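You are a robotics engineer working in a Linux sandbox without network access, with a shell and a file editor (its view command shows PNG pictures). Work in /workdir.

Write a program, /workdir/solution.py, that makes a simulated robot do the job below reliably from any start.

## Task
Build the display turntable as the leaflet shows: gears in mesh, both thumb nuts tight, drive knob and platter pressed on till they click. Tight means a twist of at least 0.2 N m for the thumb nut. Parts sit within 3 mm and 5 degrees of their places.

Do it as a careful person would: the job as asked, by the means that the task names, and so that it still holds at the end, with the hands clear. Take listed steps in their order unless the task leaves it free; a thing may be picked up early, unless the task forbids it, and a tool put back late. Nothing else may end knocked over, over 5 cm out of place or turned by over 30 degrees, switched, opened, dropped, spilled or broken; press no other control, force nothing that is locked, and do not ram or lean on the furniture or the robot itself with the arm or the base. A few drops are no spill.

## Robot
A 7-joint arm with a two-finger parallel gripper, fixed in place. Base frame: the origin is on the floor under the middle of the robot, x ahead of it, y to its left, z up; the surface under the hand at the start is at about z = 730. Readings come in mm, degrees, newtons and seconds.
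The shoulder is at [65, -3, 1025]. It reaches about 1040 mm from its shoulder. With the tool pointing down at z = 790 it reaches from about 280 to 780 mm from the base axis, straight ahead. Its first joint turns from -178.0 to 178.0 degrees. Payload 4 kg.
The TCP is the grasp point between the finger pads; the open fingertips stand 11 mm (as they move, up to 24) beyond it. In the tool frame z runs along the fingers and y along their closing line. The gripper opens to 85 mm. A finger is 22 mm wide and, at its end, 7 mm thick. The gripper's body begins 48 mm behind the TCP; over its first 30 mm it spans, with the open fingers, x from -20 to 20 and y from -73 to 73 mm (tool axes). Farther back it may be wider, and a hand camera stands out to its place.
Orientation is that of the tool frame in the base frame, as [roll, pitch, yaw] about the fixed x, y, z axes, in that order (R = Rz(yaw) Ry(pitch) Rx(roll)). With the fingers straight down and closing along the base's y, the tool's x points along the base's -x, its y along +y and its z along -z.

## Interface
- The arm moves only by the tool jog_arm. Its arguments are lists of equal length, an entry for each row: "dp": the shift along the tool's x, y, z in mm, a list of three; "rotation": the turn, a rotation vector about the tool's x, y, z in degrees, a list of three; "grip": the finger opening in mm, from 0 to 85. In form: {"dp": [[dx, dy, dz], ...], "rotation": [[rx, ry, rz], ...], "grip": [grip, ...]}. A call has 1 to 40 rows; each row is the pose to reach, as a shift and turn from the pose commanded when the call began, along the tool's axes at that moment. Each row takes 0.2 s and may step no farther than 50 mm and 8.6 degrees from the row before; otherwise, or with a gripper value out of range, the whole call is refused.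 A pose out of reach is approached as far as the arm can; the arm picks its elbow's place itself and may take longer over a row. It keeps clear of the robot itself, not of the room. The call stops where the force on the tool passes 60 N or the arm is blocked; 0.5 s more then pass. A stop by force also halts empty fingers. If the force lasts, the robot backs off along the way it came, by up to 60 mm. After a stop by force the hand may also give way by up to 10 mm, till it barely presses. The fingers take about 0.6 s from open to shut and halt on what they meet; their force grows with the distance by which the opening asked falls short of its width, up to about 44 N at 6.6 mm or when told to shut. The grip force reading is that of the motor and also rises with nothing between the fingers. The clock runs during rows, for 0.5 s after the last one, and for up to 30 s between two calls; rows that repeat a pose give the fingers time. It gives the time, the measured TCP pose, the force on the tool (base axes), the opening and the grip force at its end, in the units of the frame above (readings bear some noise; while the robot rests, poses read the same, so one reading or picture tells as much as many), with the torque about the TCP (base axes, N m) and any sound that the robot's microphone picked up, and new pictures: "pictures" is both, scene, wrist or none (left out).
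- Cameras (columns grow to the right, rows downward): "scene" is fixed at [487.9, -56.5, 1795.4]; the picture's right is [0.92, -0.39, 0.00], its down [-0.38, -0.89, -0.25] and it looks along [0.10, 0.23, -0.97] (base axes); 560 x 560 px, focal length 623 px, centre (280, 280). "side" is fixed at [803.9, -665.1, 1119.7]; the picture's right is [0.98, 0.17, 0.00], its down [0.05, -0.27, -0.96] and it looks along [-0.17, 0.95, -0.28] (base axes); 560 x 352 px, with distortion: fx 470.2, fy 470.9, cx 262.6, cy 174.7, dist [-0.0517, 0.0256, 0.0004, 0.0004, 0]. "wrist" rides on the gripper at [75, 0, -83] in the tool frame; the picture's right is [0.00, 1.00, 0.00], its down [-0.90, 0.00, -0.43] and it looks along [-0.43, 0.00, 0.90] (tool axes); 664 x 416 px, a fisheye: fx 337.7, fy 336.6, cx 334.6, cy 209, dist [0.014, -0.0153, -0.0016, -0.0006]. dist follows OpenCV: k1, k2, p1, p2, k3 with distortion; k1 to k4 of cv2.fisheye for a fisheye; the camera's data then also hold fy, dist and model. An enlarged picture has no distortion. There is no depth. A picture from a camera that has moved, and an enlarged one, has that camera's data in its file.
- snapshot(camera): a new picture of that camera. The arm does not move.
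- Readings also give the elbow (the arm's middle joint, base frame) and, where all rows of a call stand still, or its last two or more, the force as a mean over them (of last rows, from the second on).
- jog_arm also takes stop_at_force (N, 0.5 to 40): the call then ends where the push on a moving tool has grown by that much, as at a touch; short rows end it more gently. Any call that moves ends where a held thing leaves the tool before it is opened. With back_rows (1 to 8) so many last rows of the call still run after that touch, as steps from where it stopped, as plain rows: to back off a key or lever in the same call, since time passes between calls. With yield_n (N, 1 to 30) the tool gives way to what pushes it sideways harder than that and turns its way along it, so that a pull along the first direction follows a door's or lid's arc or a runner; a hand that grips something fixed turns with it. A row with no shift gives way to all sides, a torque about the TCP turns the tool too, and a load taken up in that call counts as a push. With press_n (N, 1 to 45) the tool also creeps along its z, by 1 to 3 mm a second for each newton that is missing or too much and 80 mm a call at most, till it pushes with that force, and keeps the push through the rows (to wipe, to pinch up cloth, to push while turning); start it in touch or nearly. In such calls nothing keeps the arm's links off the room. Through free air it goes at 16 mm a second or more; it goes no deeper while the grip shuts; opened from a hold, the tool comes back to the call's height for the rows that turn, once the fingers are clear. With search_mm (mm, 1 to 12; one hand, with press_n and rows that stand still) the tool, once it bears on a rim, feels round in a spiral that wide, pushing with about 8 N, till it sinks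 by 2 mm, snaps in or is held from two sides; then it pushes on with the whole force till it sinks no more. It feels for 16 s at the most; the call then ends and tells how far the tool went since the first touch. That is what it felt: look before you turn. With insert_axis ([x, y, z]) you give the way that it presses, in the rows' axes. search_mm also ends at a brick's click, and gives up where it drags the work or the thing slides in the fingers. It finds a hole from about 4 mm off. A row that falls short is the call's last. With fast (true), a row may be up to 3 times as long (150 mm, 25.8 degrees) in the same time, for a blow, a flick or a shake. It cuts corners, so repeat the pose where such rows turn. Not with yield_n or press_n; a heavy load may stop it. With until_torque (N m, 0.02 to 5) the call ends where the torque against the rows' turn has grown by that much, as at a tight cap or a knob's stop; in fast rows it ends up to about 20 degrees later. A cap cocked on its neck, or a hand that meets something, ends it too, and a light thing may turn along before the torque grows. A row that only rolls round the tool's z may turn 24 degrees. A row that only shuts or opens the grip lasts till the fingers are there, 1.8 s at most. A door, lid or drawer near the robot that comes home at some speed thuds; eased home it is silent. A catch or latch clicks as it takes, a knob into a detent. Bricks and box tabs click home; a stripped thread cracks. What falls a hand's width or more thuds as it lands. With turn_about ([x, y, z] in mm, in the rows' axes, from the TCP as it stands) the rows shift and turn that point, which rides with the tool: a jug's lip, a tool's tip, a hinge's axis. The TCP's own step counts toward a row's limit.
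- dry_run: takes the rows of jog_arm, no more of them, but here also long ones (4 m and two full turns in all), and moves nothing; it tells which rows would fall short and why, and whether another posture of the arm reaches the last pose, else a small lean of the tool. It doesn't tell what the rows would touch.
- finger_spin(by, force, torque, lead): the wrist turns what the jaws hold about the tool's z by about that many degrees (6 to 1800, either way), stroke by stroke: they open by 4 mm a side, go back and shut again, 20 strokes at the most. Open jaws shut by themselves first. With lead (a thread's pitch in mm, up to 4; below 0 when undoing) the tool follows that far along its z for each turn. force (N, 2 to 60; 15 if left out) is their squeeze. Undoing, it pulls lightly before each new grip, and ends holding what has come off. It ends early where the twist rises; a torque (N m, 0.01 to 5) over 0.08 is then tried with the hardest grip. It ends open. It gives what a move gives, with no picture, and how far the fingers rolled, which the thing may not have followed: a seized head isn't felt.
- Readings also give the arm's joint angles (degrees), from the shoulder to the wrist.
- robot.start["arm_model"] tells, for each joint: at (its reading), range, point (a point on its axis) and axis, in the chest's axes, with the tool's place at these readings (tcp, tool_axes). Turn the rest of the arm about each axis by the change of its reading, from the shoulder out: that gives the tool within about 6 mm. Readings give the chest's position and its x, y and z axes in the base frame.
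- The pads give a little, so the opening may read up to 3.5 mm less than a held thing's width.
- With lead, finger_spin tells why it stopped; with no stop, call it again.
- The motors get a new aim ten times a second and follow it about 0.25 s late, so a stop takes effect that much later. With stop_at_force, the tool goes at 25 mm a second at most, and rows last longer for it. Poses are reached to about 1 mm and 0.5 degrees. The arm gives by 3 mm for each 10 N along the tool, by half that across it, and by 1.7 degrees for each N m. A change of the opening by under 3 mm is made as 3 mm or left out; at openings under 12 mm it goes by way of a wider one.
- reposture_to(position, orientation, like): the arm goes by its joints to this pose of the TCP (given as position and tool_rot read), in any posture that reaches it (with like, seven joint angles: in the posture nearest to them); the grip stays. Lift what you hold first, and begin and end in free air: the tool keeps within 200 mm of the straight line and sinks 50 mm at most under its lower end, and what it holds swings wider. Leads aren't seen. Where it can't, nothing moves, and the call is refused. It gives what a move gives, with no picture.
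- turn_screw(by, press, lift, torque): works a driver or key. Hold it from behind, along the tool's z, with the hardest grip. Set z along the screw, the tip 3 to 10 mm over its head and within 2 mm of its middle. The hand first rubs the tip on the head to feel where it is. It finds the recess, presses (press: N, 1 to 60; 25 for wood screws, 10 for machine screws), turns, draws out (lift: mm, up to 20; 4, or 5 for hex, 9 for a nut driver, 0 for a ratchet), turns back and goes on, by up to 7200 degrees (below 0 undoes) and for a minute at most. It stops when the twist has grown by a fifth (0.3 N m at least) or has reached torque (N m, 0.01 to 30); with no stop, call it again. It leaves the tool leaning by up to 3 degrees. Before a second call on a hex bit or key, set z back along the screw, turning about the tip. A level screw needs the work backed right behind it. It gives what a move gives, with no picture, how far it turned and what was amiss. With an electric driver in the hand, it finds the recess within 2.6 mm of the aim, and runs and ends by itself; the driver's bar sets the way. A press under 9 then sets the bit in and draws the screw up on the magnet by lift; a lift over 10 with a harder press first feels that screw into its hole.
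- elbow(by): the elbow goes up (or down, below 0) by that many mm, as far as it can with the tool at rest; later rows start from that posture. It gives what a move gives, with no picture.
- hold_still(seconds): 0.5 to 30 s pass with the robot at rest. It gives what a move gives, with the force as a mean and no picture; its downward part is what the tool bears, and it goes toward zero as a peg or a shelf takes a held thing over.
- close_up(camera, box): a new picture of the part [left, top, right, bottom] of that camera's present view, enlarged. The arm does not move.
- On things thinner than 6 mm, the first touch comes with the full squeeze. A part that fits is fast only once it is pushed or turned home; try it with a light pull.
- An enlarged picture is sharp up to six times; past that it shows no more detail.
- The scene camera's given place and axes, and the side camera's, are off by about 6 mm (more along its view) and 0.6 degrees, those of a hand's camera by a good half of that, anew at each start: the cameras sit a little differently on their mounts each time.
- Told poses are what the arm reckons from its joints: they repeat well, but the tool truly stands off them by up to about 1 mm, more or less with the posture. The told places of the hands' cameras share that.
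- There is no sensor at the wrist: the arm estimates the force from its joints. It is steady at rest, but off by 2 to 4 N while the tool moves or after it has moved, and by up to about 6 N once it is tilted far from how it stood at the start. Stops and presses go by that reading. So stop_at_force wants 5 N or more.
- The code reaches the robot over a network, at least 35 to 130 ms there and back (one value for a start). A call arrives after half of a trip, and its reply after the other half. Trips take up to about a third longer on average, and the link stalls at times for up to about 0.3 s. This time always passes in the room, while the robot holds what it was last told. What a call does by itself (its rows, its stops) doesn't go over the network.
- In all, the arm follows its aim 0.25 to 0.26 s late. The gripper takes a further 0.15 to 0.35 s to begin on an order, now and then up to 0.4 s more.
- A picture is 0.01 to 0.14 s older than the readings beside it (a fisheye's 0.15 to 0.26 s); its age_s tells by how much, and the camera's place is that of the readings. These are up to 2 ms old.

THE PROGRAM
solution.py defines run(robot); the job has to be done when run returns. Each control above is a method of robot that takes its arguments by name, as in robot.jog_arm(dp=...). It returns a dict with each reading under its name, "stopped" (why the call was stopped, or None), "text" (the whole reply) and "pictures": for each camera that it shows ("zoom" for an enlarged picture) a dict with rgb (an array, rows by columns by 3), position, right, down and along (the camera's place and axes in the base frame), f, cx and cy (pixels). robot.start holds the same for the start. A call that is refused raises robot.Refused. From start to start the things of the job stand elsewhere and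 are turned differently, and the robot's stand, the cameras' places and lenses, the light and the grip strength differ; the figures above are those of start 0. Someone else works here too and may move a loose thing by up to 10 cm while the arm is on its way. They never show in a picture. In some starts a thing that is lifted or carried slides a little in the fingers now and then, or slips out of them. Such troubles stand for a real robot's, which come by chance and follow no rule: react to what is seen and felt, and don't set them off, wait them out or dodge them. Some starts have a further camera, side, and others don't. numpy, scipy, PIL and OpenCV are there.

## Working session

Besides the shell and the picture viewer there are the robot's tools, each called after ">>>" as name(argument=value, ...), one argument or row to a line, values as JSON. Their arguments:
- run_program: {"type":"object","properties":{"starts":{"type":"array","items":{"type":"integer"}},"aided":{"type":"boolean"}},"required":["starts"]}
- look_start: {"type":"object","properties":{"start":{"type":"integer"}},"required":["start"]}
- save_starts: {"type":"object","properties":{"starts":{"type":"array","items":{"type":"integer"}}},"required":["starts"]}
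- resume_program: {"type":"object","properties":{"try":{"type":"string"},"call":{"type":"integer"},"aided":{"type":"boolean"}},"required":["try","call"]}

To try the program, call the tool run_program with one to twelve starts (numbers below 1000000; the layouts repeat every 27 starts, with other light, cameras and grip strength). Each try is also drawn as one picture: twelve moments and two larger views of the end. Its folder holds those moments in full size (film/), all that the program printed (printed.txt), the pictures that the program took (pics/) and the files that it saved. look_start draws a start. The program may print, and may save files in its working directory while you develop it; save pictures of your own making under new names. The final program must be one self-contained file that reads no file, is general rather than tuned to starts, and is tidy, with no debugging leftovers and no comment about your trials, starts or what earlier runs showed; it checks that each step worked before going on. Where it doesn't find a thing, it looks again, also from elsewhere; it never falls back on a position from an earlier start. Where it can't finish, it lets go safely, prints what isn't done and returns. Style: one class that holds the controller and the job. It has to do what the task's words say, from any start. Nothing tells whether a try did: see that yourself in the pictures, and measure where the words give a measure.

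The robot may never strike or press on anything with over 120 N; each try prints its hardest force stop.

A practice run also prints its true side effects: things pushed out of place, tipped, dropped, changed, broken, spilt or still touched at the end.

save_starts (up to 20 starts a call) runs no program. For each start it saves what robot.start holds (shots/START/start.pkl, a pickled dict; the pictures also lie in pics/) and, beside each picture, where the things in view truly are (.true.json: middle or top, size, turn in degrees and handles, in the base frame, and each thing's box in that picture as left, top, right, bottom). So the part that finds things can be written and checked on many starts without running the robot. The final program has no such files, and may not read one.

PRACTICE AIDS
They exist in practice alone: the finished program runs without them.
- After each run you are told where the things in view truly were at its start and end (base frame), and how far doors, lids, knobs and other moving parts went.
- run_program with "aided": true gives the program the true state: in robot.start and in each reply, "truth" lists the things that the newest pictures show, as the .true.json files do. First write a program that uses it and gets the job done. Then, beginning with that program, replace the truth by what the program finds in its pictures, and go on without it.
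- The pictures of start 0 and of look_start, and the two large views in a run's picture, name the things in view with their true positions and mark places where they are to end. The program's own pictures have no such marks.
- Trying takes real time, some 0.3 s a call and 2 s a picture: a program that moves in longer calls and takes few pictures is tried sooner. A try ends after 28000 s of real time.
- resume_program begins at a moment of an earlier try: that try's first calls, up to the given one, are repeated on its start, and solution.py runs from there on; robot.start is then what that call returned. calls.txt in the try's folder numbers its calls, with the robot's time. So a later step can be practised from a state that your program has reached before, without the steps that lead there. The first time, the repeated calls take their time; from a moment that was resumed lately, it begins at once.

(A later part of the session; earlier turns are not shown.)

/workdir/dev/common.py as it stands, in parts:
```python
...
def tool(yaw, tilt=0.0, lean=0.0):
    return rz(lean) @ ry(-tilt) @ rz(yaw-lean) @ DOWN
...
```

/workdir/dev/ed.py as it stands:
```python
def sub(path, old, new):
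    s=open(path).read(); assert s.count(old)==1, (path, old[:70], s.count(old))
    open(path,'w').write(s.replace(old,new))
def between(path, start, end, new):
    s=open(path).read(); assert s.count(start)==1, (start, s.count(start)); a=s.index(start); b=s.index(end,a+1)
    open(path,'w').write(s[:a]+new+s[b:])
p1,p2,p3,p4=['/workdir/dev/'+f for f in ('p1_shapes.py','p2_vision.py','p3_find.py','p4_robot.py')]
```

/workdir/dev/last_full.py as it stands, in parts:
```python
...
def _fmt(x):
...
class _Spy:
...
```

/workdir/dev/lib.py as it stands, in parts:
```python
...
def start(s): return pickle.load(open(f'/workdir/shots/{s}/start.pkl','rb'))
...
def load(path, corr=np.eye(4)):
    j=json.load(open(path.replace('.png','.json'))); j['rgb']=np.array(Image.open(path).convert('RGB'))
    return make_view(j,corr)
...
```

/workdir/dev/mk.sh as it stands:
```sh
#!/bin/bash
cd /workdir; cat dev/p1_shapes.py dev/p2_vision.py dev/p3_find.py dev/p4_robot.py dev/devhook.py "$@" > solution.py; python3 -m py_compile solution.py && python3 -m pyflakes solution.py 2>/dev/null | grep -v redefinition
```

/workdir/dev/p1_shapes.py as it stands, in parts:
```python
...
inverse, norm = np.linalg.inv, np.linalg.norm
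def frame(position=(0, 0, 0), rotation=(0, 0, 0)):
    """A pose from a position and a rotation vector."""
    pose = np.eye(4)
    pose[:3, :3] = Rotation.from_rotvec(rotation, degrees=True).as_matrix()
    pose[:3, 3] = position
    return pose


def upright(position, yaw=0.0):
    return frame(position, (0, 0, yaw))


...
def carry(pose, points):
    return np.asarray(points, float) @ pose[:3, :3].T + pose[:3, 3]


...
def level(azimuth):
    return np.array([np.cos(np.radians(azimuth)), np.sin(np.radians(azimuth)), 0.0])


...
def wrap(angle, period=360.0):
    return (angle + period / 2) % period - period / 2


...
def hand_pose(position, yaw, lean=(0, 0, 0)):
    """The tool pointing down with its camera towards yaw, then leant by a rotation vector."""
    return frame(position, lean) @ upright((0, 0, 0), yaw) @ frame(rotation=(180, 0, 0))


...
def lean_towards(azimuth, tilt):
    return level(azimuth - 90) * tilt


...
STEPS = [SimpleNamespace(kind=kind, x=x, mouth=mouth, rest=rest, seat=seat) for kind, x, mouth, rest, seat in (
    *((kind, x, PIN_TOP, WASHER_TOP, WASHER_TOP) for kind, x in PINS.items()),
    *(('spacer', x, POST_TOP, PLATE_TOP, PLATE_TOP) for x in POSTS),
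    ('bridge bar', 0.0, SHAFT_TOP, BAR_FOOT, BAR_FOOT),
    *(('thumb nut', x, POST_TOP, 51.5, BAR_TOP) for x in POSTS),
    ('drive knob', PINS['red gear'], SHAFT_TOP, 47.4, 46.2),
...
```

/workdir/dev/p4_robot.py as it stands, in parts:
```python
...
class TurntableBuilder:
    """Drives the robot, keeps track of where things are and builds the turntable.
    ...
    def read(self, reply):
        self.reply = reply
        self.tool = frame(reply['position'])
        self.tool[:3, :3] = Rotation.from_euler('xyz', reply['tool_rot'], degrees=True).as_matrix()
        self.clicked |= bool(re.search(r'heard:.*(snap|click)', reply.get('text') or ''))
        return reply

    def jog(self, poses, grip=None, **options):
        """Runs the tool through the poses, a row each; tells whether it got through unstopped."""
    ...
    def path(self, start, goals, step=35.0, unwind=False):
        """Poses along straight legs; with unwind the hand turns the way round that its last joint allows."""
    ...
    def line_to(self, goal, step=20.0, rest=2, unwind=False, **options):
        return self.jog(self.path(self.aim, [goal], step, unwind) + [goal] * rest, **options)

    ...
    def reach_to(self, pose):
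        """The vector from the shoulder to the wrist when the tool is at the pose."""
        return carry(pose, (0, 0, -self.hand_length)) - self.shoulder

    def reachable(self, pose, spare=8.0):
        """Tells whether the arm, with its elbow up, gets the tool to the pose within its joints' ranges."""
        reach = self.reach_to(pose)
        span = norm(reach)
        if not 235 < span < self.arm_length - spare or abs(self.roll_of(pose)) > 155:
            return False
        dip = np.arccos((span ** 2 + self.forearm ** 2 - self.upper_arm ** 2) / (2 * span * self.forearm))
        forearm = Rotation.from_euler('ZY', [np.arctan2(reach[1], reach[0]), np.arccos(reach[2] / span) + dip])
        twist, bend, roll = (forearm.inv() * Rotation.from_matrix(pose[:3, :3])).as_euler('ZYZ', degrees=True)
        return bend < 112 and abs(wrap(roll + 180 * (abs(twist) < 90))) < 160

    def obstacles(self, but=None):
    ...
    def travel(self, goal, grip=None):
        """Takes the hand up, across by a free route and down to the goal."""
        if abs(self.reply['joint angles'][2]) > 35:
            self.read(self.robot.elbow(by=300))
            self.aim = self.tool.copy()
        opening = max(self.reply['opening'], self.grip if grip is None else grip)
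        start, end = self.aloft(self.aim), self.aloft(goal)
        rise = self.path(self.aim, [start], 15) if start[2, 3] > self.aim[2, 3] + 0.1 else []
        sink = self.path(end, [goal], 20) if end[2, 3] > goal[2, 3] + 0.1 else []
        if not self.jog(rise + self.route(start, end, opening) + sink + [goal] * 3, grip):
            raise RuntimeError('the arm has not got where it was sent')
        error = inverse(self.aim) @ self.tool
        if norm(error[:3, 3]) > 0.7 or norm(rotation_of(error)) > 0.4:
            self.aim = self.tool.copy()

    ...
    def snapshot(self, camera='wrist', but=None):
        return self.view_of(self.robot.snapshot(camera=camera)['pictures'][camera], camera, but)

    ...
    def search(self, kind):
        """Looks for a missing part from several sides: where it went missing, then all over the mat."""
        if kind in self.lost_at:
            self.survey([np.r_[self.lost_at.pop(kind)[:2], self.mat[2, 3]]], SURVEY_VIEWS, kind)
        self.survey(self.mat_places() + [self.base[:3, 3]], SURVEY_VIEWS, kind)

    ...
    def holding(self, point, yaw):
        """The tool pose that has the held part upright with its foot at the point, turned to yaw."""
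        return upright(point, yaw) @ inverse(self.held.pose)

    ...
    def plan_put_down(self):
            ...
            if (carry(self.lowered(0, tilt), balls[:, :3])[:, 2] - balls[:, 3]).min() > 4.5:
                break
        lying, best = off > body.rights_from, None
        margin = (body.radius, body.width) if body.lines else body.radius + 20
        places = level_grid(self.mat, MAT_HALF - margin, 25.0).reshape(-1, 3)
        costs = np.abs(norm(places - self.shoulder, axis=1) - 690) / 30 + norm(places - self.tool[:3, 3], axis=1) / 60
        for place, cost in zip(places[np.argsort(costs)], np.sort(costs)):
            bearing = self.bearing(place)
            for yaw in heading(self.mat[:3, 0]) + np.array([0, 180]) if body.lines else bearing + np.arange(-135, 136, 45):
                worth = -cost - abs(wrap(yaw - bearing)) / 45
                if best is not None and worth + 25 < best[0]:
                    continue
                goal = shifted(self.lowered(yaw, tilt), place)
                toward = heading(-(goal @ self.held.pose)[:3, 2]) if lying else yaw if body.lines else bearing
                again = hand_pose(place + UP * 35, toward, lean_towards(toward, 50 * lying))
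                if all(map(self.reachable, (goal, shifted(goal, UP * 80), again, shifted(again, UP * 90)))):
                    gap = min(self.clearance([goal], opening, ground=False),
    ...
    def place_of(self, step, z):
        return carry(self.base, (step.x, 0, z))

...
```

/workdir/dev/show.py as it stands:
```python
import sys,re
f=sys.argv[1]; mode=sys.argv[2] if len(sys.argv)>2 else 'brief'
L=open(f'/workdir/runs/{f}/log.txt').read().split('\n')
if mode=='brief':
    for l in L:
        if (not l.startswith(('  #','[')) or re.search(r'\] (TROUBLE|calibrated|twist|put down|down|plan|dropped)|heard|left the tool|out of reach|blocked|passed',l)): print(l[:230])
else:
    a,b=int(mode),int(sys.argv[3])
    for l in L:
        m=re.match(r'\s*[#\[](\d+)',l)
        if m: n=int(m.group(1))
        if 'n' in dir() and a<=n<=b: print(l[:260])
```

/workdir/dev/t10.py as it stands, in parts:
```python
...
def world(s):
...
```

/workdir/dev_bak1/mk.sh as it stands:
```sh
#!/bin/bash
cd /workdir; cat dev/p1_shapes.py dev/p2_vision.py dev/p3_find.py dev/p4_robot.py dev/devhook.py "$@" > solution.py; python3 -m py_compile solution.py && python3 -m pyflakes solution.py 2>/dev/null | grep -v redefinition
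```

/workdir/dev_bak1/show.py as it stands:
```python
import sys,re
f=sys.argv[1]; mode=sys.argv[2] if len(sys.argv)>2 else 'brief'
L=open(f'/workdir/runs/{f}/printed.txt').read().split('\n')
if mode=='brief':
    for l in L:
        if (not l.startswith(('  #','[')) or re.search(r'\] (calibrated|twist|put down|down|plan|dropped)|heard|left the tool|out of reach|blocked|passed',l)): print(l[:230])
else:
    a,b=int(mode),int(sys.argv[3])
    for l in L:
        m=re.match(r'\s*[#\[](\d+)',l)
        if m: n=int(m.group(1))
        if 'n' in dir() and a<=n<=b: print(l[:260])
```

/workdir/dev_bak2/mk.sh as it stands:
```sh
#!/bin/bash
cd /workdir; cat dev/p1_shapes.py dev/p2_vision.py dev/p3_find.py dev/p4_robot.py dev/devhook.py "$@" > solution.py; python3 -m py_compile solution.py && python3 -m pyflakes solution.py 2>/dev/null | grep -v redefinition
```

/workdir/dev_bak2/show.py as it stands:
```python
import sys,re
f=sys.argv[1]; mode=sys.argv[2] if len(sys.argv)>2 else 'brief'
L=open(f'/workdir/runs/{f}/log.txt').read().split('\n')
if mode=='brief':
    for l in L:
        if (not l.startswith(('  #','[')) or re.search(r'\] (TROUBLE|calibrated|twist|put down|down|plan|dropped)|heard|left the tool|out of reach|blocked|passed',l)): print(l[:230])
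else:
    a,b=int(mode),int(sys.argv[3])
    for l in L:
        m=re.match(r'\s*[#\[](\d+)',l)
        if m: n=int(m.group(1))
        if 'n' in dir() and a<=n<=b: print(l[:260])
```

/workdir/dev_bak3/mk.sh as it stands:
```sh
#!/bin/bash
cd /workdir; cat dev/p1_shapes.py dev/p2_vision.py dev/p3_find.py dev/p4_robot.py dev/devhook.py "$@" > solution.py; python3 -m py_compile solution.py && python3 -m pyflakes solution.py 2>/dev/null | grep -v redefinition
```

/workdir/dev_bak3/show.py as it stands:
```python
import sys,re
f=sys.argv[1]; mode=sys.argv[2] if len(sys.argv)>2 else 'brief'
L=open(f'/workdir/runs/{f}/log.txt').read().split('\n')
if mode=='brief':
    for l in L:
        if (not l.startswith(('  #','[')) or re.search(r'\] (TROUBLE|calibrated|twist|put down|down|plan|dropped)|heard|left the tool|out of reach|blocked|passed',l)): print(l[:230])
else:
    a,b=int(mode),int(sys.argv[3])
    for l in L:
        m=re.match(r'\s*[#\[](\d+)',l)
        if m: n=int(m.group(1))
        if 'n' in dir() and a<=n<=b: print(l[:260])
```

>>> run_program(
  starts=[11,17,18,19],
)

```text
start 11: the program ran to its end; ended at 933 s after 349 calls; force stops 0; side effects: none; picture: runs/019_start11/film.png
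truly, at the start (base frame, mm): turntable base middle [502.0, 348.0, 760.0], turned -49.0 degrees; red gear middle [327.0, 634.0, 754.0], turned -40.0 degrees; yellow gear middle [187.0, 437.0, 742.0], turned -11.0 degrees; white gear middle [289.0, 461.0, 754.0], turned 158.0 degrees; bridge bar middle [458.0, 224.0, 736.0], turned -40.0 degrees; spacer middle [359.0, 428.0, 743.0], turned -55.0 degrees; spacer middle [257.0, 556.0, 743.0], turned 109.0 degrees; model mount middle [816.0, 317.0, 765.0], turned 51.0 degrees; thumb nut middle [551.0, 96.0, 738.0], turned 79.0 degrees; thumb nut middle [617.0, 187.0, 738.0], turned -99.0 degrees; drive knob middle [881.0, 263.0, 742.0], turned -114.0 degrees; platter middle [737.0, 102.0, 743.0], turned 117.0 degrees; leaflet middle [599.0, 505.0, 865.0], turned -42.0 degrees
truly, at the end (base frame, mm): turntable base middle [502.0, 348.0, 760.0], turned -49.0 degrees; red gear middle [465.0, 391.0, 768.0], turned -129.0 degrees; yellow gear middle [488.0, 365.0, 756.0], turned 22.0 degrees; white gear middle [521.0, 326.0, 768.0], turned 136.0 degrees; bridge bar middle [502.0, 348.0, 771.0], turned -49.0 degrees; spacer middle [435.0, 426.0, 755.0], turned -55.0 degrees; spacer middle [569.0, 270.0, 755.0], turned 80.0 degrees; model mount middle [521.0, 326.0, 817.0], turned 25.0 degrees; thumb nut middle [435.0, 426.0, 782.0], turned 83.0 degrees; thumb nut middle [569.0, 270.0, 782.0], turned -95.0 degrees; drive knob middle [465.0, 391.0, 788.0], turned -122.0 degrees; platter middle [521.0, 326.0, 789.0], turned 150.0 degrees; leaflet middle [599.0, 505.0, 865.0], turned -42.0 degrees
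The turntable is built.

start 17: the program ran to its end; ended at 934 s after 343 calls; force stops 0; side effects: none; picture: runs/019_start17/film.png
truly, at the start (base frame, mm): turntable base middle [643.0, 283.0, 760.0], turned -45.0 degrees; red gear middle [457.0, 344.0, 754.0], turned 158.0 degrees; yellow gear middle [433.0, 567.0, 741.0], turned -96.0 degrees; white gear middle [346.0, 377.0, 754.0], turned 156.0 degrees; bridge bar middle [562.0, 196.0, 736.0], turned -47.0 degrees; spacer middle [473.0, 404.0, 743.0], turned 177.0 degrees; spacer middle [515.0, 434.0, 743.0], turned 89.0 degrees; model mount middle [708.0, 98.0, 765.0], turned 23.0 degrees; thumb nut middle [546.0, 139.0, 738.0], turned 113.0 degrees; thumb nut middle [729.0, -15.0, 738.0], turned 92.0 degrees; drive knob middle [799.0, -49.0, 742.0], turned -48.0 degrees; platter middle [831.0, 65.0, 743.0], turned -150.0 degrees; yellow lead middle [262.0, 552.0, 732.0]; yellow plug middle [363.0, 625.0, 736.0], turned -45.0 degrees; yellow plug middle [335.0, 653.0, 736.0], turned -45.0 degrees; leaflet middle [762.0, 421.0, 865.0], turned -47.0 degrees
truly, at the end (base frame, mm): turntable base middle [643.0, 283.0, 760.0], turned -45.0 degrees; red gear middle [603.0, 323.0, 768.0], turned -138.0 degrees; yellow gear middle [628.0, 298.0, 756.0], turned -99.0 degrees; white gear middle [664.0, 263.0, 768.0], turned 149.0 degrees; bridge bar middle [643.0, 283.0, 771.0], turned -45.0 degrees; spacer middle [571.0, 356.0, 755.0], turned 131.0 degrees; spacer middle [716.0, 211.0, 755.0], turned 91.0 degrees; model mount middle [664.0, 263.0, 817.0], turned 59.0 degrees; thumb nut middle [570.0, 356.0, 782.0], turned 118.0 degrees; thumb nut middle [716.0, 210.0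, 782.0], turned 113.0 degrees; drive knob middle [603.0, 323.0, 788.0], turned -42.0 degrees; platter middle [664.0, 263.0, 789.0], turned -110.0 degrees; leaflet middle [762.0, 421.0, 865.0], turned -47.0 degrees
The turntable is built.

start 18: the program ran to its end; ended at 1011 s after 382 calls; force stops 0; side effects: none; picture: runs/019_start18/film.png
truly, at the start (base frame, mm): turntable base middle [587.0, 412.0, 760.0], turned -45.0 degrees; red gear middle [393.0, 432.0, 754.0], turned 133.0 degrees; yellow gear middle [415.0, 504.0, 742.0], turned 38.0 degrees; white gear middle [401.0, 624.0, 754.0], turned 3.0 degrees; bridge bar middle [537.0, 300.0, 736.0], turned 116.0 degrees; spacer middle [552.0, 703.0, 743.0], turned -110.0 degrees; spacer middle [389.0, 362.0, 743.0], turned 64.0 degrees; model mount middle [1004.0, 295.0, 765.0], turned -100.0 degrees; thumb nut middle [606.0, 136.0, 738.0], turned -101.0 degrees; thumb nut middle [674.0, 105.0, 738.0], turned -52.0 degrees; drive knob middle [723.0, 57.0, 742.0], turned -76.0 degrees; platter middle [757.0, 189.0, 743.0], turned -28.0 degrees; yellow lead middle [227.0, 658.0, 732.0]; blue lead middle [152.0, 732.0, 732.0]; yellow plug middle [328.0, 731.0, 736.0], turned -45.0 degrees
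truly, at the end (base frame, mm): turntable base middle [587.0, 412.0, 760.0], turned -45.0 degrees; red gear middle [547.0, 453.0, 768.0], turned 54.0 degrees; yellow gear middle [572.0, 428.0, 756.0], turned 94.0 degrees; white gear middle [607.0, 392.0, 768.0], turned -11.0 degrees; bridge bar middle [586.0, 412.0, 771.0], turned -46.0 degrees; spacer middle [659.0, 339.0, 755.0], turned -115.0 degrees; spacer middle [514.0, 486.0, 755.0], turned 20.0 degrees; model mount middle [607.0, 391.0, 817.0], turned -88.0 degrees; thumb nut middle [515.0, 486.0, 782.0], turned -94.0 degrees; thumb nut middle [659.0, 339.0, 782.0], turned -49.0 degrees; drive knob middle [547.0, 453.0, 788.0], turned -81.0 degrees; platter middle [607.0, 392.0, 789.0], turned 3.0 degrees; leaflet middle [776.0, 484.0, 865.0], turned -46.0 degrees
the fingers have not closed on the bridge bar; trying again
The turntable is built.

start 19: the program ran to its end; ended at 1009 s after 387 calls; force stops 0; side effects: none; picture: runs/019_start19/film.png
truly, at the start (base frame, mm): turntable base middle [557.0, 427.0, 760.0], turned -35.0 degrees; red gear middle [254.0, 545.0, 754.0], turned 170.0 degrees; yellow gear middle [434.0, 612.0, 742.0], turned -130.0 degrees; white gear middle [345.0, 592.0, 754.0], turned 39.0 degrees; bridge bar middle [478.0, 336.0, 736.0], turned -49.0 degrees; spacer middle [471.0, 252.0, 743.0], turned -153.0 degrees; spacer middle [404.0, 536.0, 743.0], turned 82.0 degrees; model mount middle [889.0, 331.0, 765.0], turned 3.0 degrees; thumb nut middle [604.0, 168.0, 738.0], turned -98.0 degrees; thumb nut middle [830.0, 315.0, 738.0], turned 40.0 degrees; drive knob middle [668.0, 143.0, 742.0], turned 11.0 degrees; platter middle [723.0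, 242.0, 743.0], turned -31.0 degrees
truly, at the end (base frame, mm): turntable base middle [556.0, 427.0, 760.0], turned -35.0 degrees; red gear middle [509.0, 460.0, 768.0], turned 93.0 degrees; yellow gear middle [539.0, 440.0, 756.0], turned 151.0 degrees; white gear middle [580.0, 411.0, 768.0], turned 29.0 degrees; bridge bar middle [556.0, 427.0, 771.0], turned -35.0 degrees; spacer middle [472.0, 486.0, 755.0], turned -175.0 degrees; spacer middle [641.0, 369.0, 755.0], turned 78.0 degrees; model mount middle [580.0, 411.0, 817.0], turned 7.0 degrees; thumb nut middle [472.0, 486.0, 782.0], turned -83.0 degrees; thumb nut middle [641.0, 368.0, 782.0], turned 5.0 degrees; drive knob middle [509.0, 460.0, 788.0], turned 8.0 degrees; platter middle [580.0, 411.0, 789.0], turned 4.0 degrees; leaflet middle [709.0, 540.0, 865.0], turned -45.0 degrees
the bridge bar does not go on; trying again
The turntable is built.
```

```bash
cd /workdir && n=$(grep "does not go on" runs/019_start19/log.txt | sed 's/\[\([0-9]*\)\].*/\1/'); python3 dev/show.py 019_start19 $((n-32)) $((n+32)) | cut -c1-200
```

```text
  #151 jog_arm dp=4 grip=0.00 -> [640.8, 368.6, 823.7] F[-1.1, 0.6, 0.4] Tz-0.08 w16.4 q[30, 66, -8, 37, 8, 78, 20] t264.4 
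[152] held spacer <(640.87 368.54 795.97 | yaw -45.93 tip 0.25 -0.17) sup 0.97 n 68> (0.14 0.14 27.73 | yaw 101.63 tip 0.30 -0.20) (0.31 0.09 27.78 | yaw 101.63 tip 0.30 -0.20)
[152] hover (102.69 0.07 63.28 | yaw -11.60 tip 0.30 0.00)
  #153 jog_arm dp=3 grip=0.00 -> [640.9, 368.6, 823.8] F[-1.2, 0.6, 0.4] Tz-0.08 w16.4 q[30, 66, -8, 37, 8, 78, 20] t265.9 
  #154 jog_arm dp=38 grip=0.00 stop_at_force=9 -> [640.9, 368.5, 772.3] F[-1.6, -1.9, 3.9] Tz-0.06 w16.4 q[30, 69, -8, 40, 8, 72, 20] t274.1 
[154] down (102.92 -0.00 11.88 | yaw -11.70 tip 0.10 0.10)
  #155 jog_arm dp=2 grip=0.00 -> [640.9, 368.4, 772.4] F[-1.0, -0.3, 1.0] Tz-0.05 w16.4 q[30, 69, -8, 40, 8, 72, 20] t275.1 
  #156 jog_arm dp=3 grip=27.00 -> [640.6, 369.2, 772.6] F[-1.1, 0.0, 0.4] Tz-0.07 w26.8 q[30, 69, -8, 40, 8, 72, 20] t276.6 
  #157 jog_arm dp=5 grip=27.00 -> [640.6, 369.3, 834.6] F[-0.2, -0.7, -1.2] Tz-0.14 w26.8 q[30, 65, -8, 36, 8, 80, 21] t278.2 
  #158 jog_arm dp=5 grip=27.00 -> [614.7, 330.6, 835.1] F[-1.0, 1.0, 0.3] Tz-0.21 w26.8 q[27, 57, -9, 54, 8, 70, 21] t279.8 
[159] part spacer <(640.85 368.59 744.78 | yaw -34.34 tip 0.00 0.00) sup 0.98 n 107> 0.75 0.98
[159] plan bridge bar (478.06 335.54 732.63 | yaw -48.41 tip 0.00 0.00) (478.06 335.54 757.85 | yaw -48.41 tip -0.00 -0.00) 0 38.80 48
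  #160 jog_arm dp=18 grip=48.00 -> [479.4, 336.3, 837.1] F[0.5, 0.1, 1.8] Tz-0.2 w48.8 q[48, 43, 16, 84, -14, 54, -76] t284.3 
[161] part bridge bar <(477.83 335.42 732.60 | yaw -48.40 tip 0.00 0.00) sup 1.00 n 194> 1.00 1.00
  #163 jog_arm dp=3 grip=48.00 -> [477.1, 335.4, 789.6] F[-1.5, 1.0, 1.6] Tz-0.18 w48.8 q[48, 47, 15, 87, -15, 48, -76] t290.1 
  #164 jog_arm dp=11 grip=48.00 stop_at_force=9 -> [477.0, 335.3, 757.8] F[-1.2, 0.4, 1.5] Tz-0.18 w48.8 q[47, 50, 14, 88, -16, 44, -75] t292.9 
  #165 jog_arm dp=3 grip=0.00 -> [477.1, 335.4, 758.2] F[-1.8, 0.3, 2.5] Tz-0.21 w32.0 q[47, 50, 14, 88, -16, 44, -75] t294.5 
  #166 jog_arm dp=8 grip=0.00 -> [477.3, 334.8, 838.4] F[-0.5, -0.1, -0.2] Tz-0.15 w32.0 q[48, 43, 16, 85, -14, 54, -77] t296.7 
[167] held bridge bar <(477.31 334.38 812.80 | yaw -48.31 tip 0.08 0.07) sup 1.00 n 121> (0.32 0.23 25.60 | yaw -0.29 tip 0.00 -0.00) (0.47 -0.00 25.60 | yaw -0.20 tip 0.00 -0.00)
  #168 jog_arm dp=8 grip=0.00 -> [524.8, 381.4, 836.4] F[-1.1, -0.3, 1.0] Tz-0.21 w32.0 q[46, 51, 13, 68, -11, 63, -67] t299.1 
[169] held bridge bar <(525.04 380.91 810.82 | yaw -34.80 tip 0.09 0.30) sup 1.00 n 121> (0.44 0.13 25.58 | yaw -0.30 tip 0.00 -0.00) (0.32 0.23 25.60 | yaw -0.29 tip 0.00 -0.00)
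[170] base <(555.90 427.07 732.69 | yaw -34.28 tip 0.00 0.00) sup 0.89 n 483>
  #171 jog_arm dp=3 grip=0.00 -> [554.7, 427.1, 828.4] F[-1.6, 0.3, -0.1] Tz-0.31 w32.0 q[45, 58, 13, 52, -12, 70, -69] t300.6 
  #172 jog_arm dp=4 grip=0.00 -> [555.1, 427.4, 822.7] F[-1.9, -0.1, -0.2] Tz-0.08 w32.0 q[45, 59, 13, 53, -12, 70, -69] t302.0 
[173] held bridge bar <(555.12 427.20 797.01 | yaw -34.25 tip 0.05 -0.28) sup 0.98 n 121> (0.22 0.24 25.68 | yaw -0.25 tip 0.00 -0.00) (0.44 0.13 25.58 | yaw -0.30 tip 0.00 -0.00)
[173] hover (-0.72 -0.33 64.32 | yaw 0.03 tip 0.20 -0.20)
  #174 jog_arm dp=3 grip=0.00 -> [555.1, 427.4, 822.6] F[-1.8, -0.2, -0.2] Tz-0.05 w32.0 q[45, 59, 12, 52, -12, 70, -69] t303.4 
  #175 jog_arm dp=23 grip=0.00 stop_at_force=9 -> [555.8, 427.7, 797.8] F[-2.9, -1.3, 8.3] Tz-0.26 w32.0 q[46, 60, 13, 54, -12, 66, -69] t308.6 
[175] down (-0.04 0.40 39.42 | yaw 0.13 tip -0.40 -0.40)
  #176 jog_arm dp=3 grip=0.00 -> [555.7, 427.2, 801.1] F[0.1, 0.9, -0.8] Tz-0.26 w32.0 q[45, 60, 12, 54, -12, 67, -69] t309.8 
  #177 jog_arm dp=17 grip=0.00 stop_at_force=13 -> [555.9, 427.8, 797.6] F[-3.1, -2.1, 9.2] Tz-0.36 w32.0 q[46, 60, 13, 54, -12, 66, -69] t313.8 
[177] down (-0.01 0.50 39.22 | yaw 0.13 tip -0.40 -0.30)
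  #178 jog_arm dp=3 grip=0.00 -> [555.5, 427.2, 799.9] F[1.5, 0.7, -2.2] Tz-0.21 w32.0 q[45, 60, 12, 54, -12, 67, -69] t315.0 
  #179 jog_arm dp=16 grip=0.00 stop_at_force=13 -> [555.8, 427.6, 797.5] F[-3.2, -1.5, 8.3] Tz-0.31 w32.0 q[46, 60, 12, 54, -12, 66, -69] t318.8 
[179] down (-0.07 0.28 39.12 | yaw 0.23 tip -0.20 -0.30)
  #180 jog_arm dp=3 grip=0.00 -> [555.4, 427.2, 799.7] F[1.7, 0.7, -2.7] Tz-0.32 w32.0 q[45, 60, 12, 54, -12, 67, -69] t320.0 
  #181 jog_arm dp=16 grip=0.00 stop_at_force=13 -> [555.9, 427.7, 797.7] F[-3.4, -2.4, 8.9] Tz-0.31 w32.0 q[46, 60, 12, 54, -12, 66, -69] t323.8 
[181] down (-0.05 0.41 39.32 | yaw 0.23 tip -0.20 -0.30)
  #182 jog_arm dp=3 grip=0.00 -> [555.6, 427.3, 800.4] F[0.1, -0.6, -0.9] Tz-0.25 w32.0 q[45, 60, 12, 54, -12, 67, -69] t324.9 
  #183 jog_arm dp=17 grip=0.00 stop_at_force=13 -> [556.0, 427.8, 797.4] F[-3.0, -2.8, 9.6] Tz-0.22 w32.0 q[45, 60, 12, 54, -12, 67, -69] t328.9 
[183] down (-0.06 0.55 39.02 | yaw 0.23 tip -0.10 -0.30)
[183] TROUBLE the bridge bar does not go on
  #184 jog_arm dp=7 grip=0.00 -> [556.0, 427.5, 837.7] F[-1.9, -0.5, 0.2] Tz-0.1 w32.0 q[45, 58, 12, 51, -11, 72, -69] t330.9 
  #185 jog_arm dp=13 grip=0.00 -> [532.7, 313.3, 788.3] F[-0.5, 0.5, -0.1] Tz-0.07 w32.0 q[42, 50, 15, 80, -15, 52, -67] t334.6 
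  #186 jog_arm dp=18 grip=0.00 stop_at_force=9 -> [532.7, 312.1, 758.1] F[-0.4, 0.5, 3.9] Tz-0.04 w32.0 q[40, 53, 14, 80, -16, 49, -66] t338.8 
[186] put down (532.44 312.02 732.41 | yaw -44.05 tip 0.57 -0.56)
  #187 jog_arm dp=2 grip=0.00 -> [532.5, 312.2, 757.9] F[-0.5, 1.5, 0.7] Tz-0.16 w32.0 q[40, 53, 14, 80, -16, 49, -66] t339.7 
  #188 jog_arm dp=3 grip=48.00 -> [532.6, 312.1, 758.0] F[-0.4, 1.3, 0.8] Tz-0.16 w47.6 q[40, 53, 14, 80, -16, 49, -66] t341.3 
  #189 jog_arm dp=5 grip=48.00 -> [532.3, 311.8, 832.0] F[-0.9, 1.3, 0.1] Tz-0.11 w47.6 q[41, 47, 15, 78, -14, 58, -67] t342.9 
[189] plan bridge bar (532.44 312.02 732.69 | yaw -44.05 tip 0.00 -0.00) (532.44 312.02 757.91 | yaw -44.05 tip -0.00 -0.00) 0 28.83 48
  #190 jog_arm dp=4 grip=48.00 -> [533.0, 311.4, 838.1] F[-1.1, 0.5, 0.1] Tz-0.17 w47.6 q[41, 46, 16, 77, -14, 59, -68] t344.3 
[191] part bridge bar <(532.83 311.84 732.76 | yaw -43.98 tip 0.00 0.00) sup 1.00 n 194> 1.00 1.00
  #193 jog_arm dp=3 grip=48.00 -> [532.6, 312.4, 789.7] F[-0.5, -0.2, 1.7] Tz-0.2 w47.6 q[42, 50, 15, 80, -14, 52, -67] t350.0 
  #194 jog_arm dp=10 grip=48.00 stop_at_force=9 -> [532.9, 311.6, 757.9] F[-1.1, -0.1, 0.0] Tz-0.11 w47.6 q[41, 53, 14, 80, -15, 48, -66] t352.6 
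  #195 jog_arm dp=3 grip=0.00 -> [533.0, 311.7, 758.1] F[-1.1, 0.1, -0.1] Tz-0.1 w32.0 q[41, 53, 14, 80, -15, 48, -66] t354.8 
  #196 jog_arm dp=8 grip=0.00 -> [532.5, 312.1, 838.0] F[-1.3, -0.3, 1.1] Tz-0.16 w32.0 q[42, 46, 16, 78, -13, 58, -68] t356.9 
[197] held bridge bar <(532.15 311.99 812.84 | yaw -43.91 tip -0.00 0.00) sup 0.99 n 143> (-0.26 0.41 25.16 | yaw 0.11 tip -0.20 0.20) (-0.31 0.02 25.34 | yaw 0.18 tip -0.20 0.20)
  #198 jog_arm dp=8 grip=0.00 -> [524.1, 381.5, 836.0] F[-0.8, 1.4, -0.1] Tz-0.13 w32.0 q[46, 50, 13, 69, -11, 62, -66] t359.3 
[199] held bridge bar <(523.88 381.89 810.68 | yaw -34.13 tip -0.14 -0.03) sup 0.99 n 142> (-0.53 -0.07 25.32 | yaw 0.04 tip -0.20 0.20) (-0.26 0.41 25.16 | yaw 0.11 tip -0.20 0.20)
[200] base <(555.79 427.28 732.69 | yaw -34.26 tip 0.00 0.00) sup 0.89 n 488>
  #201 jog_arm dp=3 grip=0.00 -> [556.4, 427.0, 827.5] F[-1.2, 0.3, 0.2] Tz-0.15 w32.0 q[46, 58, 13, 52, -12, 70, -69] t361.0 
  #202 jog_arm dp=4 grip=0.00 -> [556.7, 427.2, 821.7] F[-1.5, 0.6, 0.6] Tz-0.08 w32.0 q[46, 59, 13, 52, -12, 69, -69] t362.4 
[203] held bridge bar <(556.71 427.51 796.17 | yaw -34.12 tip -0.14 -0.03) sup 0.99 n 142> (-0.30 -0.13 25.53 | yaw 0.02 tip -0.20 0.20) (-0.53 -0.07 25.32 | yaw 0.04 tip -0.20 0.20)
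[203] hover (0.63 0.71 63.48 | yaw 0.13 tip -0.10 -0.10)
  #204 jog_arm dp=3 grip=0.00 -> [556.7, 427.2, 821.7] F[-1.4, 0.6, 0.6] Tz-0.07 w32.0 q[46, 59, 13, 52, -12, 69, -69] t363.8 
  #205 jog_arm dp=23 grip=0.00 stop_at_force=9 -> [556.5, 427.7, 797.5] F[-0.9, 0.6, 1.3] Tz-0.03 w32.0 q[46, 60, 13, 54, -12, 66, -69] t368.7 ['stopped in row 22: the force on the tool changed by as 
[205] down (0.45 1.05 39.28 | yaw -0.17 tip -0.70 -0.20)
  #206 jog_arm dp=3 grip=0.00 -> [555.8, 426.8, 800.5] F[0.2, 0.9, -0.5] Tz-0.18 w32.0 q[46, 60, 13, 54, -12, 67, -69] t369.9 
  #207 jog_arm dp=16 grip=0.00 stop_at_force=13 -> [556.2, 427.2, 792.8] F[-1.9, 0.2, 4.3] Tz-0.19 w32.0 q[45, 61, 13, 54, -12, 66, -68] t373.7 
[207] down (-0.05 0.38 34.58 | yaw -0.17 tip 0.50 -0.00)
  #208 jog_arm dp=2 grip=0.00 -> [556.1, 427.1, 792.9] F[-1.6, -0.2, 0.8] Tz-0.13 w32.0 q[45, 61, 13, 54, -12, 66, -68] t374.7 
  #209 jog_arm dp=3 grip=41.00 -> [556.1, 427.1, 792.8] F[-1.9, -0.1, 0.1] Tz-0.14 w40.8 q[45, 61, 13, 54, -12, 66, -68] t376.3 
  #210 jog_arm dp=3 grip=41.00 -> [556.3, 427.2, 833.2] F[-1.4, 0.5, 0.0] Tz-0.14 w40.8 q[45, 58, 13, 52, -12, 71, -69] t377.5 
  #211 jog_arm dp=16 grip=41.00 -> [530.7, 390.4, 832.9] F[-0.6, 0.8, 0.0] Tz-0.16 w40.8 q[36, 52, -7, 65, 7, 64, 12] t381.3 
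[212] part bridge bar <(555.95 427.41 767.78 | yaw -34.09 tip 0.00 0.00) sup 0.89 n 160> 1.00 0.79
[212] plan thumb nut (605.53 168.84 732.54 | yaw -44.43 tip 0.00 0.00) (605.53 168.84 759.24 | yaw 17.20 tip -0.00 -0.00) 0 26.19 42
  #213 jog_arm dp=10 grip=42.00 -> [605.7, 168.1, 839.0] F[-1.0, -0.9, 0.7] Tz-0.11 w40.8 q[17, 46, 1, 76, -1, 58, 1] t384.2 
[214] part thumb nut <(604.28 167.92 732.55 | yaw -44.43 tip 0.00 0.00) sup 0.95 n 117> 1.00 0.95
[215] candidate model mount <(466.33 172.32 730.43 | yaw -44.43 tip 0.44 -0.41) sup 0.59 n 63> 0.59
```

```bash
cd /workdir && python3 dev/show.py 019_start18 346 366 | cut -c1-200; ls runs/019_start18/pics | grep png | tail -16 | tr '\n' ' '
```

```text
[346] part model mount <(1001.93 297.20 732.14 | yaw -44.56 tip 4.37 -4.36) sup 0.91 n 137> 0.71 0.91
  #348 jog_arm dp=4 grip=24.00 -> [994.3, 286.7, 810.7] F[-1.1, 0.0, -0.5] Tz-0.22 w24.4 q[2, 93, -60, 24, 9, 15, 51] t947.6 
  #349 jog_arm dp=10 grip=24.00 stop_at_force=9 -> [994.7, 286.5, 778.9] F[-0.7, 0.5, 0.7] Tz-0.2 w24.4 q[3, 97, -64, 19, 9, 16, 56] t950.2 
  #350 jog_arm dp=3 grip=0.00 -> [994.7, 286.6, 778.9] F[-0.8, 0.4, 0.5] Tz-0.19 w9.2 q[3, 97, -64, 19, 9, 16, 56] t951.8 
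  #351 jog_arm dp=8 grip=0.00 -> [959.9, 261.6, 855.6] F[-1.8, 0.1, -0.7] Tz-0.29 w9.2 q[-7, 83, -54, 46, 8, 5, 45] t954.0 
[352] held model mount <(967.26 271.47 808.48 | yaw -44.55 tip 4.36 -4.33) sup 0.98 n 54> (-38.93 0.74 29.25 | yaw 85.03 tip -53.16 0.16) (-38.56 0.11 29.40 | yaw 85.03 tip -53.16 0.16)
  #353 elbow by=300 -> [959.7, 262.1, 855.8] F[-0.6, -0.4, -0.9] Tz-0.04 w9.2 q[3, 75, -15, 47, -91, 19, 110] t958.7 ['out of reach, approached as far as the arm can: row 1']
  #354 jog_arm dp=25 grip=0.00 -> [647.4, 188.0, 808.8] F[-2.3, -1.2, -0.9] Tz0.02 w9.2 q[54, 74, 50, 128, -175, 76, 128] t964.6 
  #355 jog_arm dp=18 grip=0.00 stop_at_force=9 -> [648.9, 189.5, 779.5] F[0.3, -2.8, 1.3] Tz0.18 w9.2 q[72, 126, 97, 126, -175, 78, 56] t968.9 
[355] put down (660.64 192.05 732.30 | yaw -60.09 tip 0.61 0.72)
  #356 jog_arm dp=2 grip=0.00 -> [648.8, 189.6, 779.5] F[-0.4, -2.2, 0.8] Tz0.19 w9.2 q[72, 125, 95, 126, -176, 77, 58] t969.9 
  #357 jog_arm dp=3 grip=24.00 -> [649.8, 189.4, 779.5] F[-0.4, -2.8, -0.1] Tz0.3 w24.4 q[72, 125, 95, 126, -176, 77, 58] t971.5 
  #358 jog_arm dp=5 grip=24.00 -> [649.2, 189.0, 843.3] F[-2.1, -1.2, 0.1] Tz0.0 w24.4 q[69, 105, 92, 129, -166, 82, 75] t973.0 
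[358] plan model mount (660.64 192.05 732.34 | yaw -60.09 tip 0.00 -0.00) (660.64 192.05 760.06 | yaw 17.73 tip -0.00 -0.00) 0 41.36 48
  #359 elbow by=300 -> [648.7, 189.3, 842.8] F[-1.5, -1.8, -1.4] Tz0.07 w24.4 q[51, 64, 45, 129, -172, 70, 138] t976.2 
  #360 jog_arm dp=13 grip=48.00 -> [660.9, 191.7, 839.7] F[-0.5, 0.4, -0.4] Tz-0.09 w48.4 q[32, 57, 35, 60, -30, 72, 17] t980.9 
[361] part model mount <(661.72 192.72 732.45 | yaw -60.09 tip 0.00 0.00) sup 0.89 n 184> 1.00 0.89
  #363 jog_arm dp=3 grip=48.00 -> [662.0, 192.9, 791.8] F[0.7, 1.5, 1.9] Tz-0.01 w48.4 q[32, 60, 33, 61, -31, 66, 17] t983.1 
  #364 jog_arm dp=11 grip=48.00 stop_at_force=9 -> [661.8, 192.3, 759.6] F[0.6, 1.4, 1.0] Tz-0.06 w48.4 q[31, 63, 32, 62, -31, 63, 18] t985.9 
  #365 jog_arm dp=3 grip=0.00 -> [661.9, 192.5, 759.8] F[0.3, 1.8, 0.9] Tz-0.09 w31.7 q[31, 62, 32, 62, -31, 63, 18] t987.7 
  #366 jog_arm dp=8 grip=0.00 -> [662.0, 193.1, 840.2] F[1.8, 1.3, -0.9] Tz0.08 w31.7 q[32, 57, 34, 59, -30, 72, 16] t989.9 
354_wrist.png 359_zoom.png 362_zoom.png 363_zoom.png 366_zoom.png 390_zoom.png 392_zoom.png 393_wrist.png 399_zoom.png 408_zoom.png 409_wrist.png 414_zoom.png 416_zoom.png 417_zoom.png 420_zoom.png 428_zoom.png 
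```

```bash
cd /workdir && cat > dev/post.py <<'E'
import re,sys,glob,numpy as np
for f in sorted(sum([glob.glob(f'/workdir/runs/{p}*/log.txt') for p in sys.argv[1:]],[])):
    L=open(f).read()
    Q=np.array([[int(x) for x in m.split(',')] for m in re.findall(r' q\[([^\]]*)\]',L)])
    bar=re.search(r'plan bridge bar.*?(plan thumb nut|\Z)',L,re.S)
    downs=re.findall(r'down \(\S+ \S+ (\S+)',bar.group(0)) if bar else []
    print(f.split('/')[-2],'q2max',Q[:,1].max(),'q3',np.abs(Q[:,2]).max(),'q4min',Q[:,3].min(),'q5',np.abs(Q[:,4]).max(),'q6',Q[:,5].min(),Q[:,5].max(),'q7',np.abs(Q[:,6]).max(),'bar',' '.join(d[:4] for d in downs),'twist',re.findall(r'twist (\S+) ',re.sub('the twist','',L)))
E
python3 dev/post.py 015 017 018 019
```

```text
015_start1 q2max 73 q3 45 q4min 19 q5 38 q6 38 86 q7 163 bar 44.0 43.9 34.9 twist ['0.41', '0.51']
015_start2 q2max 74 q3 52 q4min 21 q5 45 q6 12 88 q7 176 bar 44.1 44.2 43.9 44.3 35.1 twist ['0.64', '0.30']
015_start3 q2max 88 q3 38 q4min 18 q5 30 q6 -44 91 q7 166 bar 35.3 twist ['0.46', '0.39']
015_start4 q2max 78 q3 53 q4min 35 q5 48 q6 21 105 q7 170 bar 43.6 35.2 twist ['0.38', '0.53']
015_start6 q2max 82 q3 44 q4min 18 q5 37 q6 -13 90 q7 163 bar 39.1 34.9 twist ['0.56', '0.35']
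015_start7 q2max 74 q3 43 q4min 26 q5 37 q6 28 84 q7 167 bar 42.3 34.7 twist ['0.46', '0.24', '0.32']
017_start10 q2max 75 q3 42 q4min 19 q5 38 q6 22 89 q7 166 bar 39.3 39.5 34.6 twist ['0.36', '0.34']
017_start11 q2max 60 q3 56 q4min 47 q5 84 q6 5 72 q7 129 bar  twist []
017_start12 q2max 70 q3 50 q4min 24 q5 38 q6 17 92 q7 165 bar 34.7 twist ['0.42', '0.40']
017_start13 q2max 69 q3 45 q4min 22 q5 34 q6 32 82 q7 165 bar 35.0 twist ['0.41', '0.32']
017_start8 q2max 86 q3 40 q4min 17 q5 33 q6 -16 80 q7 167 bar 35.0 twist ['0.38', '0.36']
017_start9 q2max 72 q3 48 q4min 31 q5 43 q6 31 89 q7 169 bar 43.5 35.2 twist ['0.28', '0.39']
018_start14 q2max 80 q3 45 q4min 22 q5 38 q6 3 76 q7 164 bar 35.0 twist ['0.38', '0.61']
018_start15 q2max 78 q3 48 q4min 19 q5 40 q6 8 89 q7 167 bar 39.2 34.7 twist ['0.47', '0.57']
018_start16 q2max 82 q3 40 q4min 27 q5 32 q6 -32 82 q7 163 bar  twist ['0.49', '0.49']
018_start17 q2max 38 q3 41 q4min 80 q5 22 q6 69 75 q7 130 bar  twist []
018_start18 q2max 76 q3 49 q4min 21 q5 37 q6 2 91 q7 161 bar 38.8 39.0 34.4 twist ['0.23', '0.38', '0.39']
018_start19 q2max 69 q3 43 q4min 30 q5 27 q6 36 87 q7 160 bar 43.9 34.5 twist ['0.55']
019_start11 q2max 82 q3 41 q4min 20 q5 37 q6 3 83 q7 165 bar 39.4 34.9 twist ['0.50', '0.42']
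019_start17 q2max 75 q3 46 q4min 20 q5 39 q6 35 89 q7 161 bar 43.8 34.8 twist ['0.35', '0.40']
019_start18 q2max 126 q3 97 q4min 19 q5 176 q6 3 91 q7 160 bar 39.0 34.4 twist ['0.27', '0.45']
019_start19 q2max 84 q3 44 q4min 21 q5 28 q6 -22 87 q7 159 bar 39.4 39.2 39.1 39.3 39.0 732. 39.2 34.5 twist ['0.59', '0.48']
```

```bash
cd /workdir && python3 - <<'E'
import sys; sys.path.insert(0,'dev')
from ed import *
sub(p4,'''        """Tells whether the arm, with its elbow up, gets the tool to the pose within its joints' ranges."""''','''        """Tells whether the arm, with its elbow up and its wrist not bent backwards, gets the tool to the pose."""''')
sub(p4,"        return bend < 112 and abs(wrap(roll + 180 * (abs(twist) < 90))) < 160\n","        return bend < 112 and bend * np.cos(np.radians(twist)) < 5 and abs(wrap(roll)) < 160\n")
E
python3 - <<'E'
import sys,os; sys.path.insert(0,'/workdir/dev'); os.system('/workdir/dev/mk.sh')
from t10 import *
b=world(18)
def w(pose):
    self=b; reach=self.reach_to(pose); span=norm(reach)
    dip = np.arccos((span ** 2 + self.forearm ** 2 - self.upper_arm ** 2) / (2 * span * self.forearm))
    forearm = Rotation.from_euler('ZY', [np.arctan2(reach[1], reach[0]), np.arccos(reach[2] / span) + dip])
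    return np.round((forearm.inv() * Rotation.from_matrix(pose[:3, :3])).as_euler('ZYZ', degrees=True))
for yaw in (0,60,-60,120): print(yaw,w(hand_pose((600,0,800),yaw)))
for t in (30,60): print('out',t,w(hand_pose((650,0,780),0,lean_towards(0,t))),'side',w(hand_pose((650,0,780),90,lean_towards(90,t))),w(hand_pose((650,0,780),60,lean_towards(60,t))))
E
```

```text
0 [ -0.  49. 180.]
60 [  0.  49. 120.]
-60 [  -0.   49. -120.]
120 [ 0. 49. 60.]
out 30 [-180.    3.   -0.] side [32. 65. 58.] [47. 42. 69.]
out 60 [-180.   66.    0.] side [52. 88. 45.] [78. 62. 30.]
```

```bash
cd /workdir && python3 - <<'E'
import sys; sys.path.insert(0,'dev')
from ed import *
sub(p4,"        return bend < 112 and bend * np.cos(np.radians(twist)) < 5 and abs(wrap(roll)) < 160\n",
"        return (bend < 112 and bend * np.cos(np.radians(twist)) > -5\n                and abs(wrap(roll + 180 * (abs(twist) < 90))) < 160)\n")
sub(p4,"else bearing + np.arange(-135, 136, 45):","else bearing + np.arange(-150, 151, 30):")
sub(p4,"        if abs(self.reply['joint angles'][2]) > 35:\n","        if abs(self.reply['joint angles'][2]) > 35 and abs(self.reply['joint angles'][5]) > 20:\n")
E
dev/mk.sh; python3 dev/t10.py 3 4 5 8 16 18 19
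cat > dev/e9.py <<'E'

def run(robot):
    robot.start.setdefault('arm_model', __import__('pickle').load(open('/workdir/shots/19/start.pkl','rb'))['arm_model'])
    b=TurntableBuilder(_Spy(robot))
    b.lenses=__import__('pickle').load(open('/workdir/shots/19/start.pkl','rb'))['pictures']
    b.base=upright((555.90,427.07,732.69),-34.28); b.grip=0.0
    b.held=SimpleNamespace(kind='bridge bar',width=32,pose=frame((0.22,0.24,25.68),(180,0,0))@upright((0,0,0),0.25))
    step=STEPS[5]; yaw=-34.28
    def where(tag): print(tag,_fmt(inverse(b.base)@b.tool@b.held.pose),np.round(np.array(b.reply['force'])@b.base[:3,:3],1),np.round(np.array(b.reply['torque'])@b.base[:3,:3],2),b.reply['stopped'])
    where('start')
    robot.snapshot(camera='wrist')
    b.aim=b.holding(b.place_of(step,32.5),yaw)
    for z in (32,30,28,26,24,22,20):
        b.line_to(b.holding(b.place_of(step,z),yaw),1.0); where(z)
E
dev/mk.sh dev/e9.py
```

```text
3 red gear: s16 w18 roll0 gap16 span707 0.1s; platter: s12 w24 roll0 gap42 span716 0.0s; model mount: s48 w32 roll45 gap12 span723 0.3s
4 thumb nut: s36 w26 roll60 gap16 span568 1.1s
5 thumb nut: s8 w26 roll0 gap38 span701 0.1s; model mount: s56 w32 roll46 gap15 span724 0.3s
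8 red gear: s36 w18 roll-45 gap17 span723 0.2s; thumb nut: s36 w26 roll45 gap9 span725 0.2s; model mount: s8 w32 roll0 gap39 span689 0.1s
16 spacer: s44 w18 roll-61 gap16 span701 0.4s; platter: s12 w24 roll0 gap42 span700 0.0s; model mount: s40 w32 roll30 gap11 span719 0.1s
18 spacer: s28 w18 roll0 gap26 span710 0.0s; platter: s8 w24 roll0 gap43 span680 0.1s; model mount: s60 w8 roll15 gap5 span726 0.2s
19 yellow gear: s8 w18 roll0 gap42 span680 0.1s; thumb nut: s56 w26 roll30 gap4 span621 0.6s; model mount: s48 w32 roll30 gap10 span698 0.2s
```

>>> resume_program(
  try="019_start19",
  call=175,
)

```text
start 19: the program ran to its end; ended at 318 s after 8 calls; force stops 0; side effects: tt bridge is still touched; picture: runs/020_start19/film.png
truly, at the start (base frame, mm): turntable base middle [557.0, 427.0, 760.0], turned -35.0 degrees; red gear middle [254.0, 545.0, 754.0], turned 170.0 degrees; yellow gear middle [434.0, 612.0, 742.0], turned -130.0 degrees; white gear middle [345.0, 592.0, 754.0], turned 39.0 degrees; bridge bar middle [478.0, 336.0, 736.0], turned -49.0 degrees; spacer middle [471.0, 252.0, 743.0], turned -153.0 degrees; spacer middle [404.0, 536.0, 743.0], turned 82.0 degrees; model mount middle [889.0, 331.0, 765.0], turned 3.0 degrees; thumb nut middle [604.0, 168.0, 738.0], turned -98.0 degrees; thumb nut middle [830.0, 315.0, 738.0], turned 40.0 degrees; drive knob middle [668.0, 143.0, 742.0], turned 11.0 degrees; platter middle [723.0, 242.0, 743.0], turned -31.0 degrees
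truly, at the end (base frame, mm): turntable base middle [557.0, 427.0, 760.0], turned -35.0 degrees; red gear middle [510.0, 459.0, 768.0], turned 93.0 degrees; yellow gear middle [539.0, 439.0, 756.0], turned 151.0 degrees; white gear middle [580.0, 411.0, 768.0], turned 30.0 degrees; bridge bar middle [557.0, 428.0, 776.0], turned -35.0 degrees; spacer middle [472.0, 486.0, 755.0], turned -175.0 degrees; spacer middle [641.0, 369.0, 755.0], turned 78.0 degrees; model mount middle [889.0, 331.0, 765.0], turned 3.0 degrees; thumb nut middle [604.0, 168.0, 738.0], turned -98.0 degrees; thumb nut middle [830.0, 315.0, 738.0], turned 40.0 degrees; drive knob middle [668.0, 143.0, 742.0], turned 11.0 degrees; platter middle [723.0, 242.0, 743.0], turned -31.0 degrees; leaflet middle [709.0, 540.0, 865.0], turned -45.0 degrees; yellow plug middle [292.0, 766.0, 736.0], turned -45.0 degrees
start (-0.18 0.43 39.23 | yaw 0.13 tip -0.40 -0.40) [-1.7 -2.7  8.3] [-0.15 -0.43 -0.26] None
32 (-0.09 0.49 39.23 | yaw 0.13 tip -0.40 -0.40) [-1.7 -3.2  9.8] [-0.16 -0.39 -0.29] None
30 (-0.07 0.62 39.13 | yaw 0.13 tip -0.40 -0.40) [-2.  -4.3 12.5] [-0.22 -0.38 -0.32] None
28 (-0.03 0.68 39.13 | yaw 0.13 tip -0.30 -0.40) [-2.3 -5.5 15.4] [-0.24 -0.34 -0.32] None
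26 (0.05 0.74 39.13 | yaw 0.13 tip -0.30 -0.40) [-2.6 -6.7 18.2] [-0.29 -0.3  -0.3 ] None
24 (0.01 0.74 39.03 | yaw 0.13 tip -0.20 -0.40) [-2.9 -7.9 20.9] [-0.32 -0.26 -0.3 ] None
22 (0.15 0.76 39.03 | yaw 0.13 tip -0.20 -0.50) [-3.  -8.4 22.3] [-0.35 -0.24 -0.33] None
20 (0.10 0.76 39.03 | yaw 0.13 tip -0.10 -0.50) [-3.1 -9.6 25.1] [-0.38 -0.19 -0.32] None
```

```bash
cd /workdir && python3 - <<'E'
s=open('dev/e9.py').read()
s=s[:s.index("    robot.snapshot")]+'''    b.aim=b.holding(b.place_of(step,32.5),yaw)
    def height(): return carry(inverse(b.base)@b.tool,b.held.pose[:3,3])[2]
    for k,(dx,dy,dyaw) in enumerate([(0,0,0),(0,0.6,0),(0.6,0,0.2),(-0.6,0,-0.2),(0,-0.6,0),(0.5,0.5,0.3),(-0.5,0.5,-0.3),(0,1,0)]):
        off=b.base[:3,:3]@(dx,dy,0)
        at=lambda z,a=np.zeros(3): b.holding(b.place_of(step,z)+off+a,yaw+dyaw)
        b.line_to(at(48),3)
        b.jog([at(h) for h in np.r_[np.arange(48,32.5,-1.5)[1:],[32.5]*3]],stop_at_force=9); where(f'{k} plain')
        for rep in range(3):
            z=height()
            if z<36.8: break
            b.line_to(at(z+1.5))
            b.jog([at(z+1.5-min(3.5,0.5*i),level(45*i)*min(2.0,0.5+0.06*i)) for i in range(32)]+[at(z-2)]*2); where('   spiral')
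            b.jog([at(h) for h in np.r_[np.arange(z-2,32.5,-1.5)[1:],[32.5]*3]],stop_at_force=9); where('   on')
'''
open('dev/e9.py','w').write(s)
E
dev/mk.sh dev/e9.py
```

```text
(no output)
```

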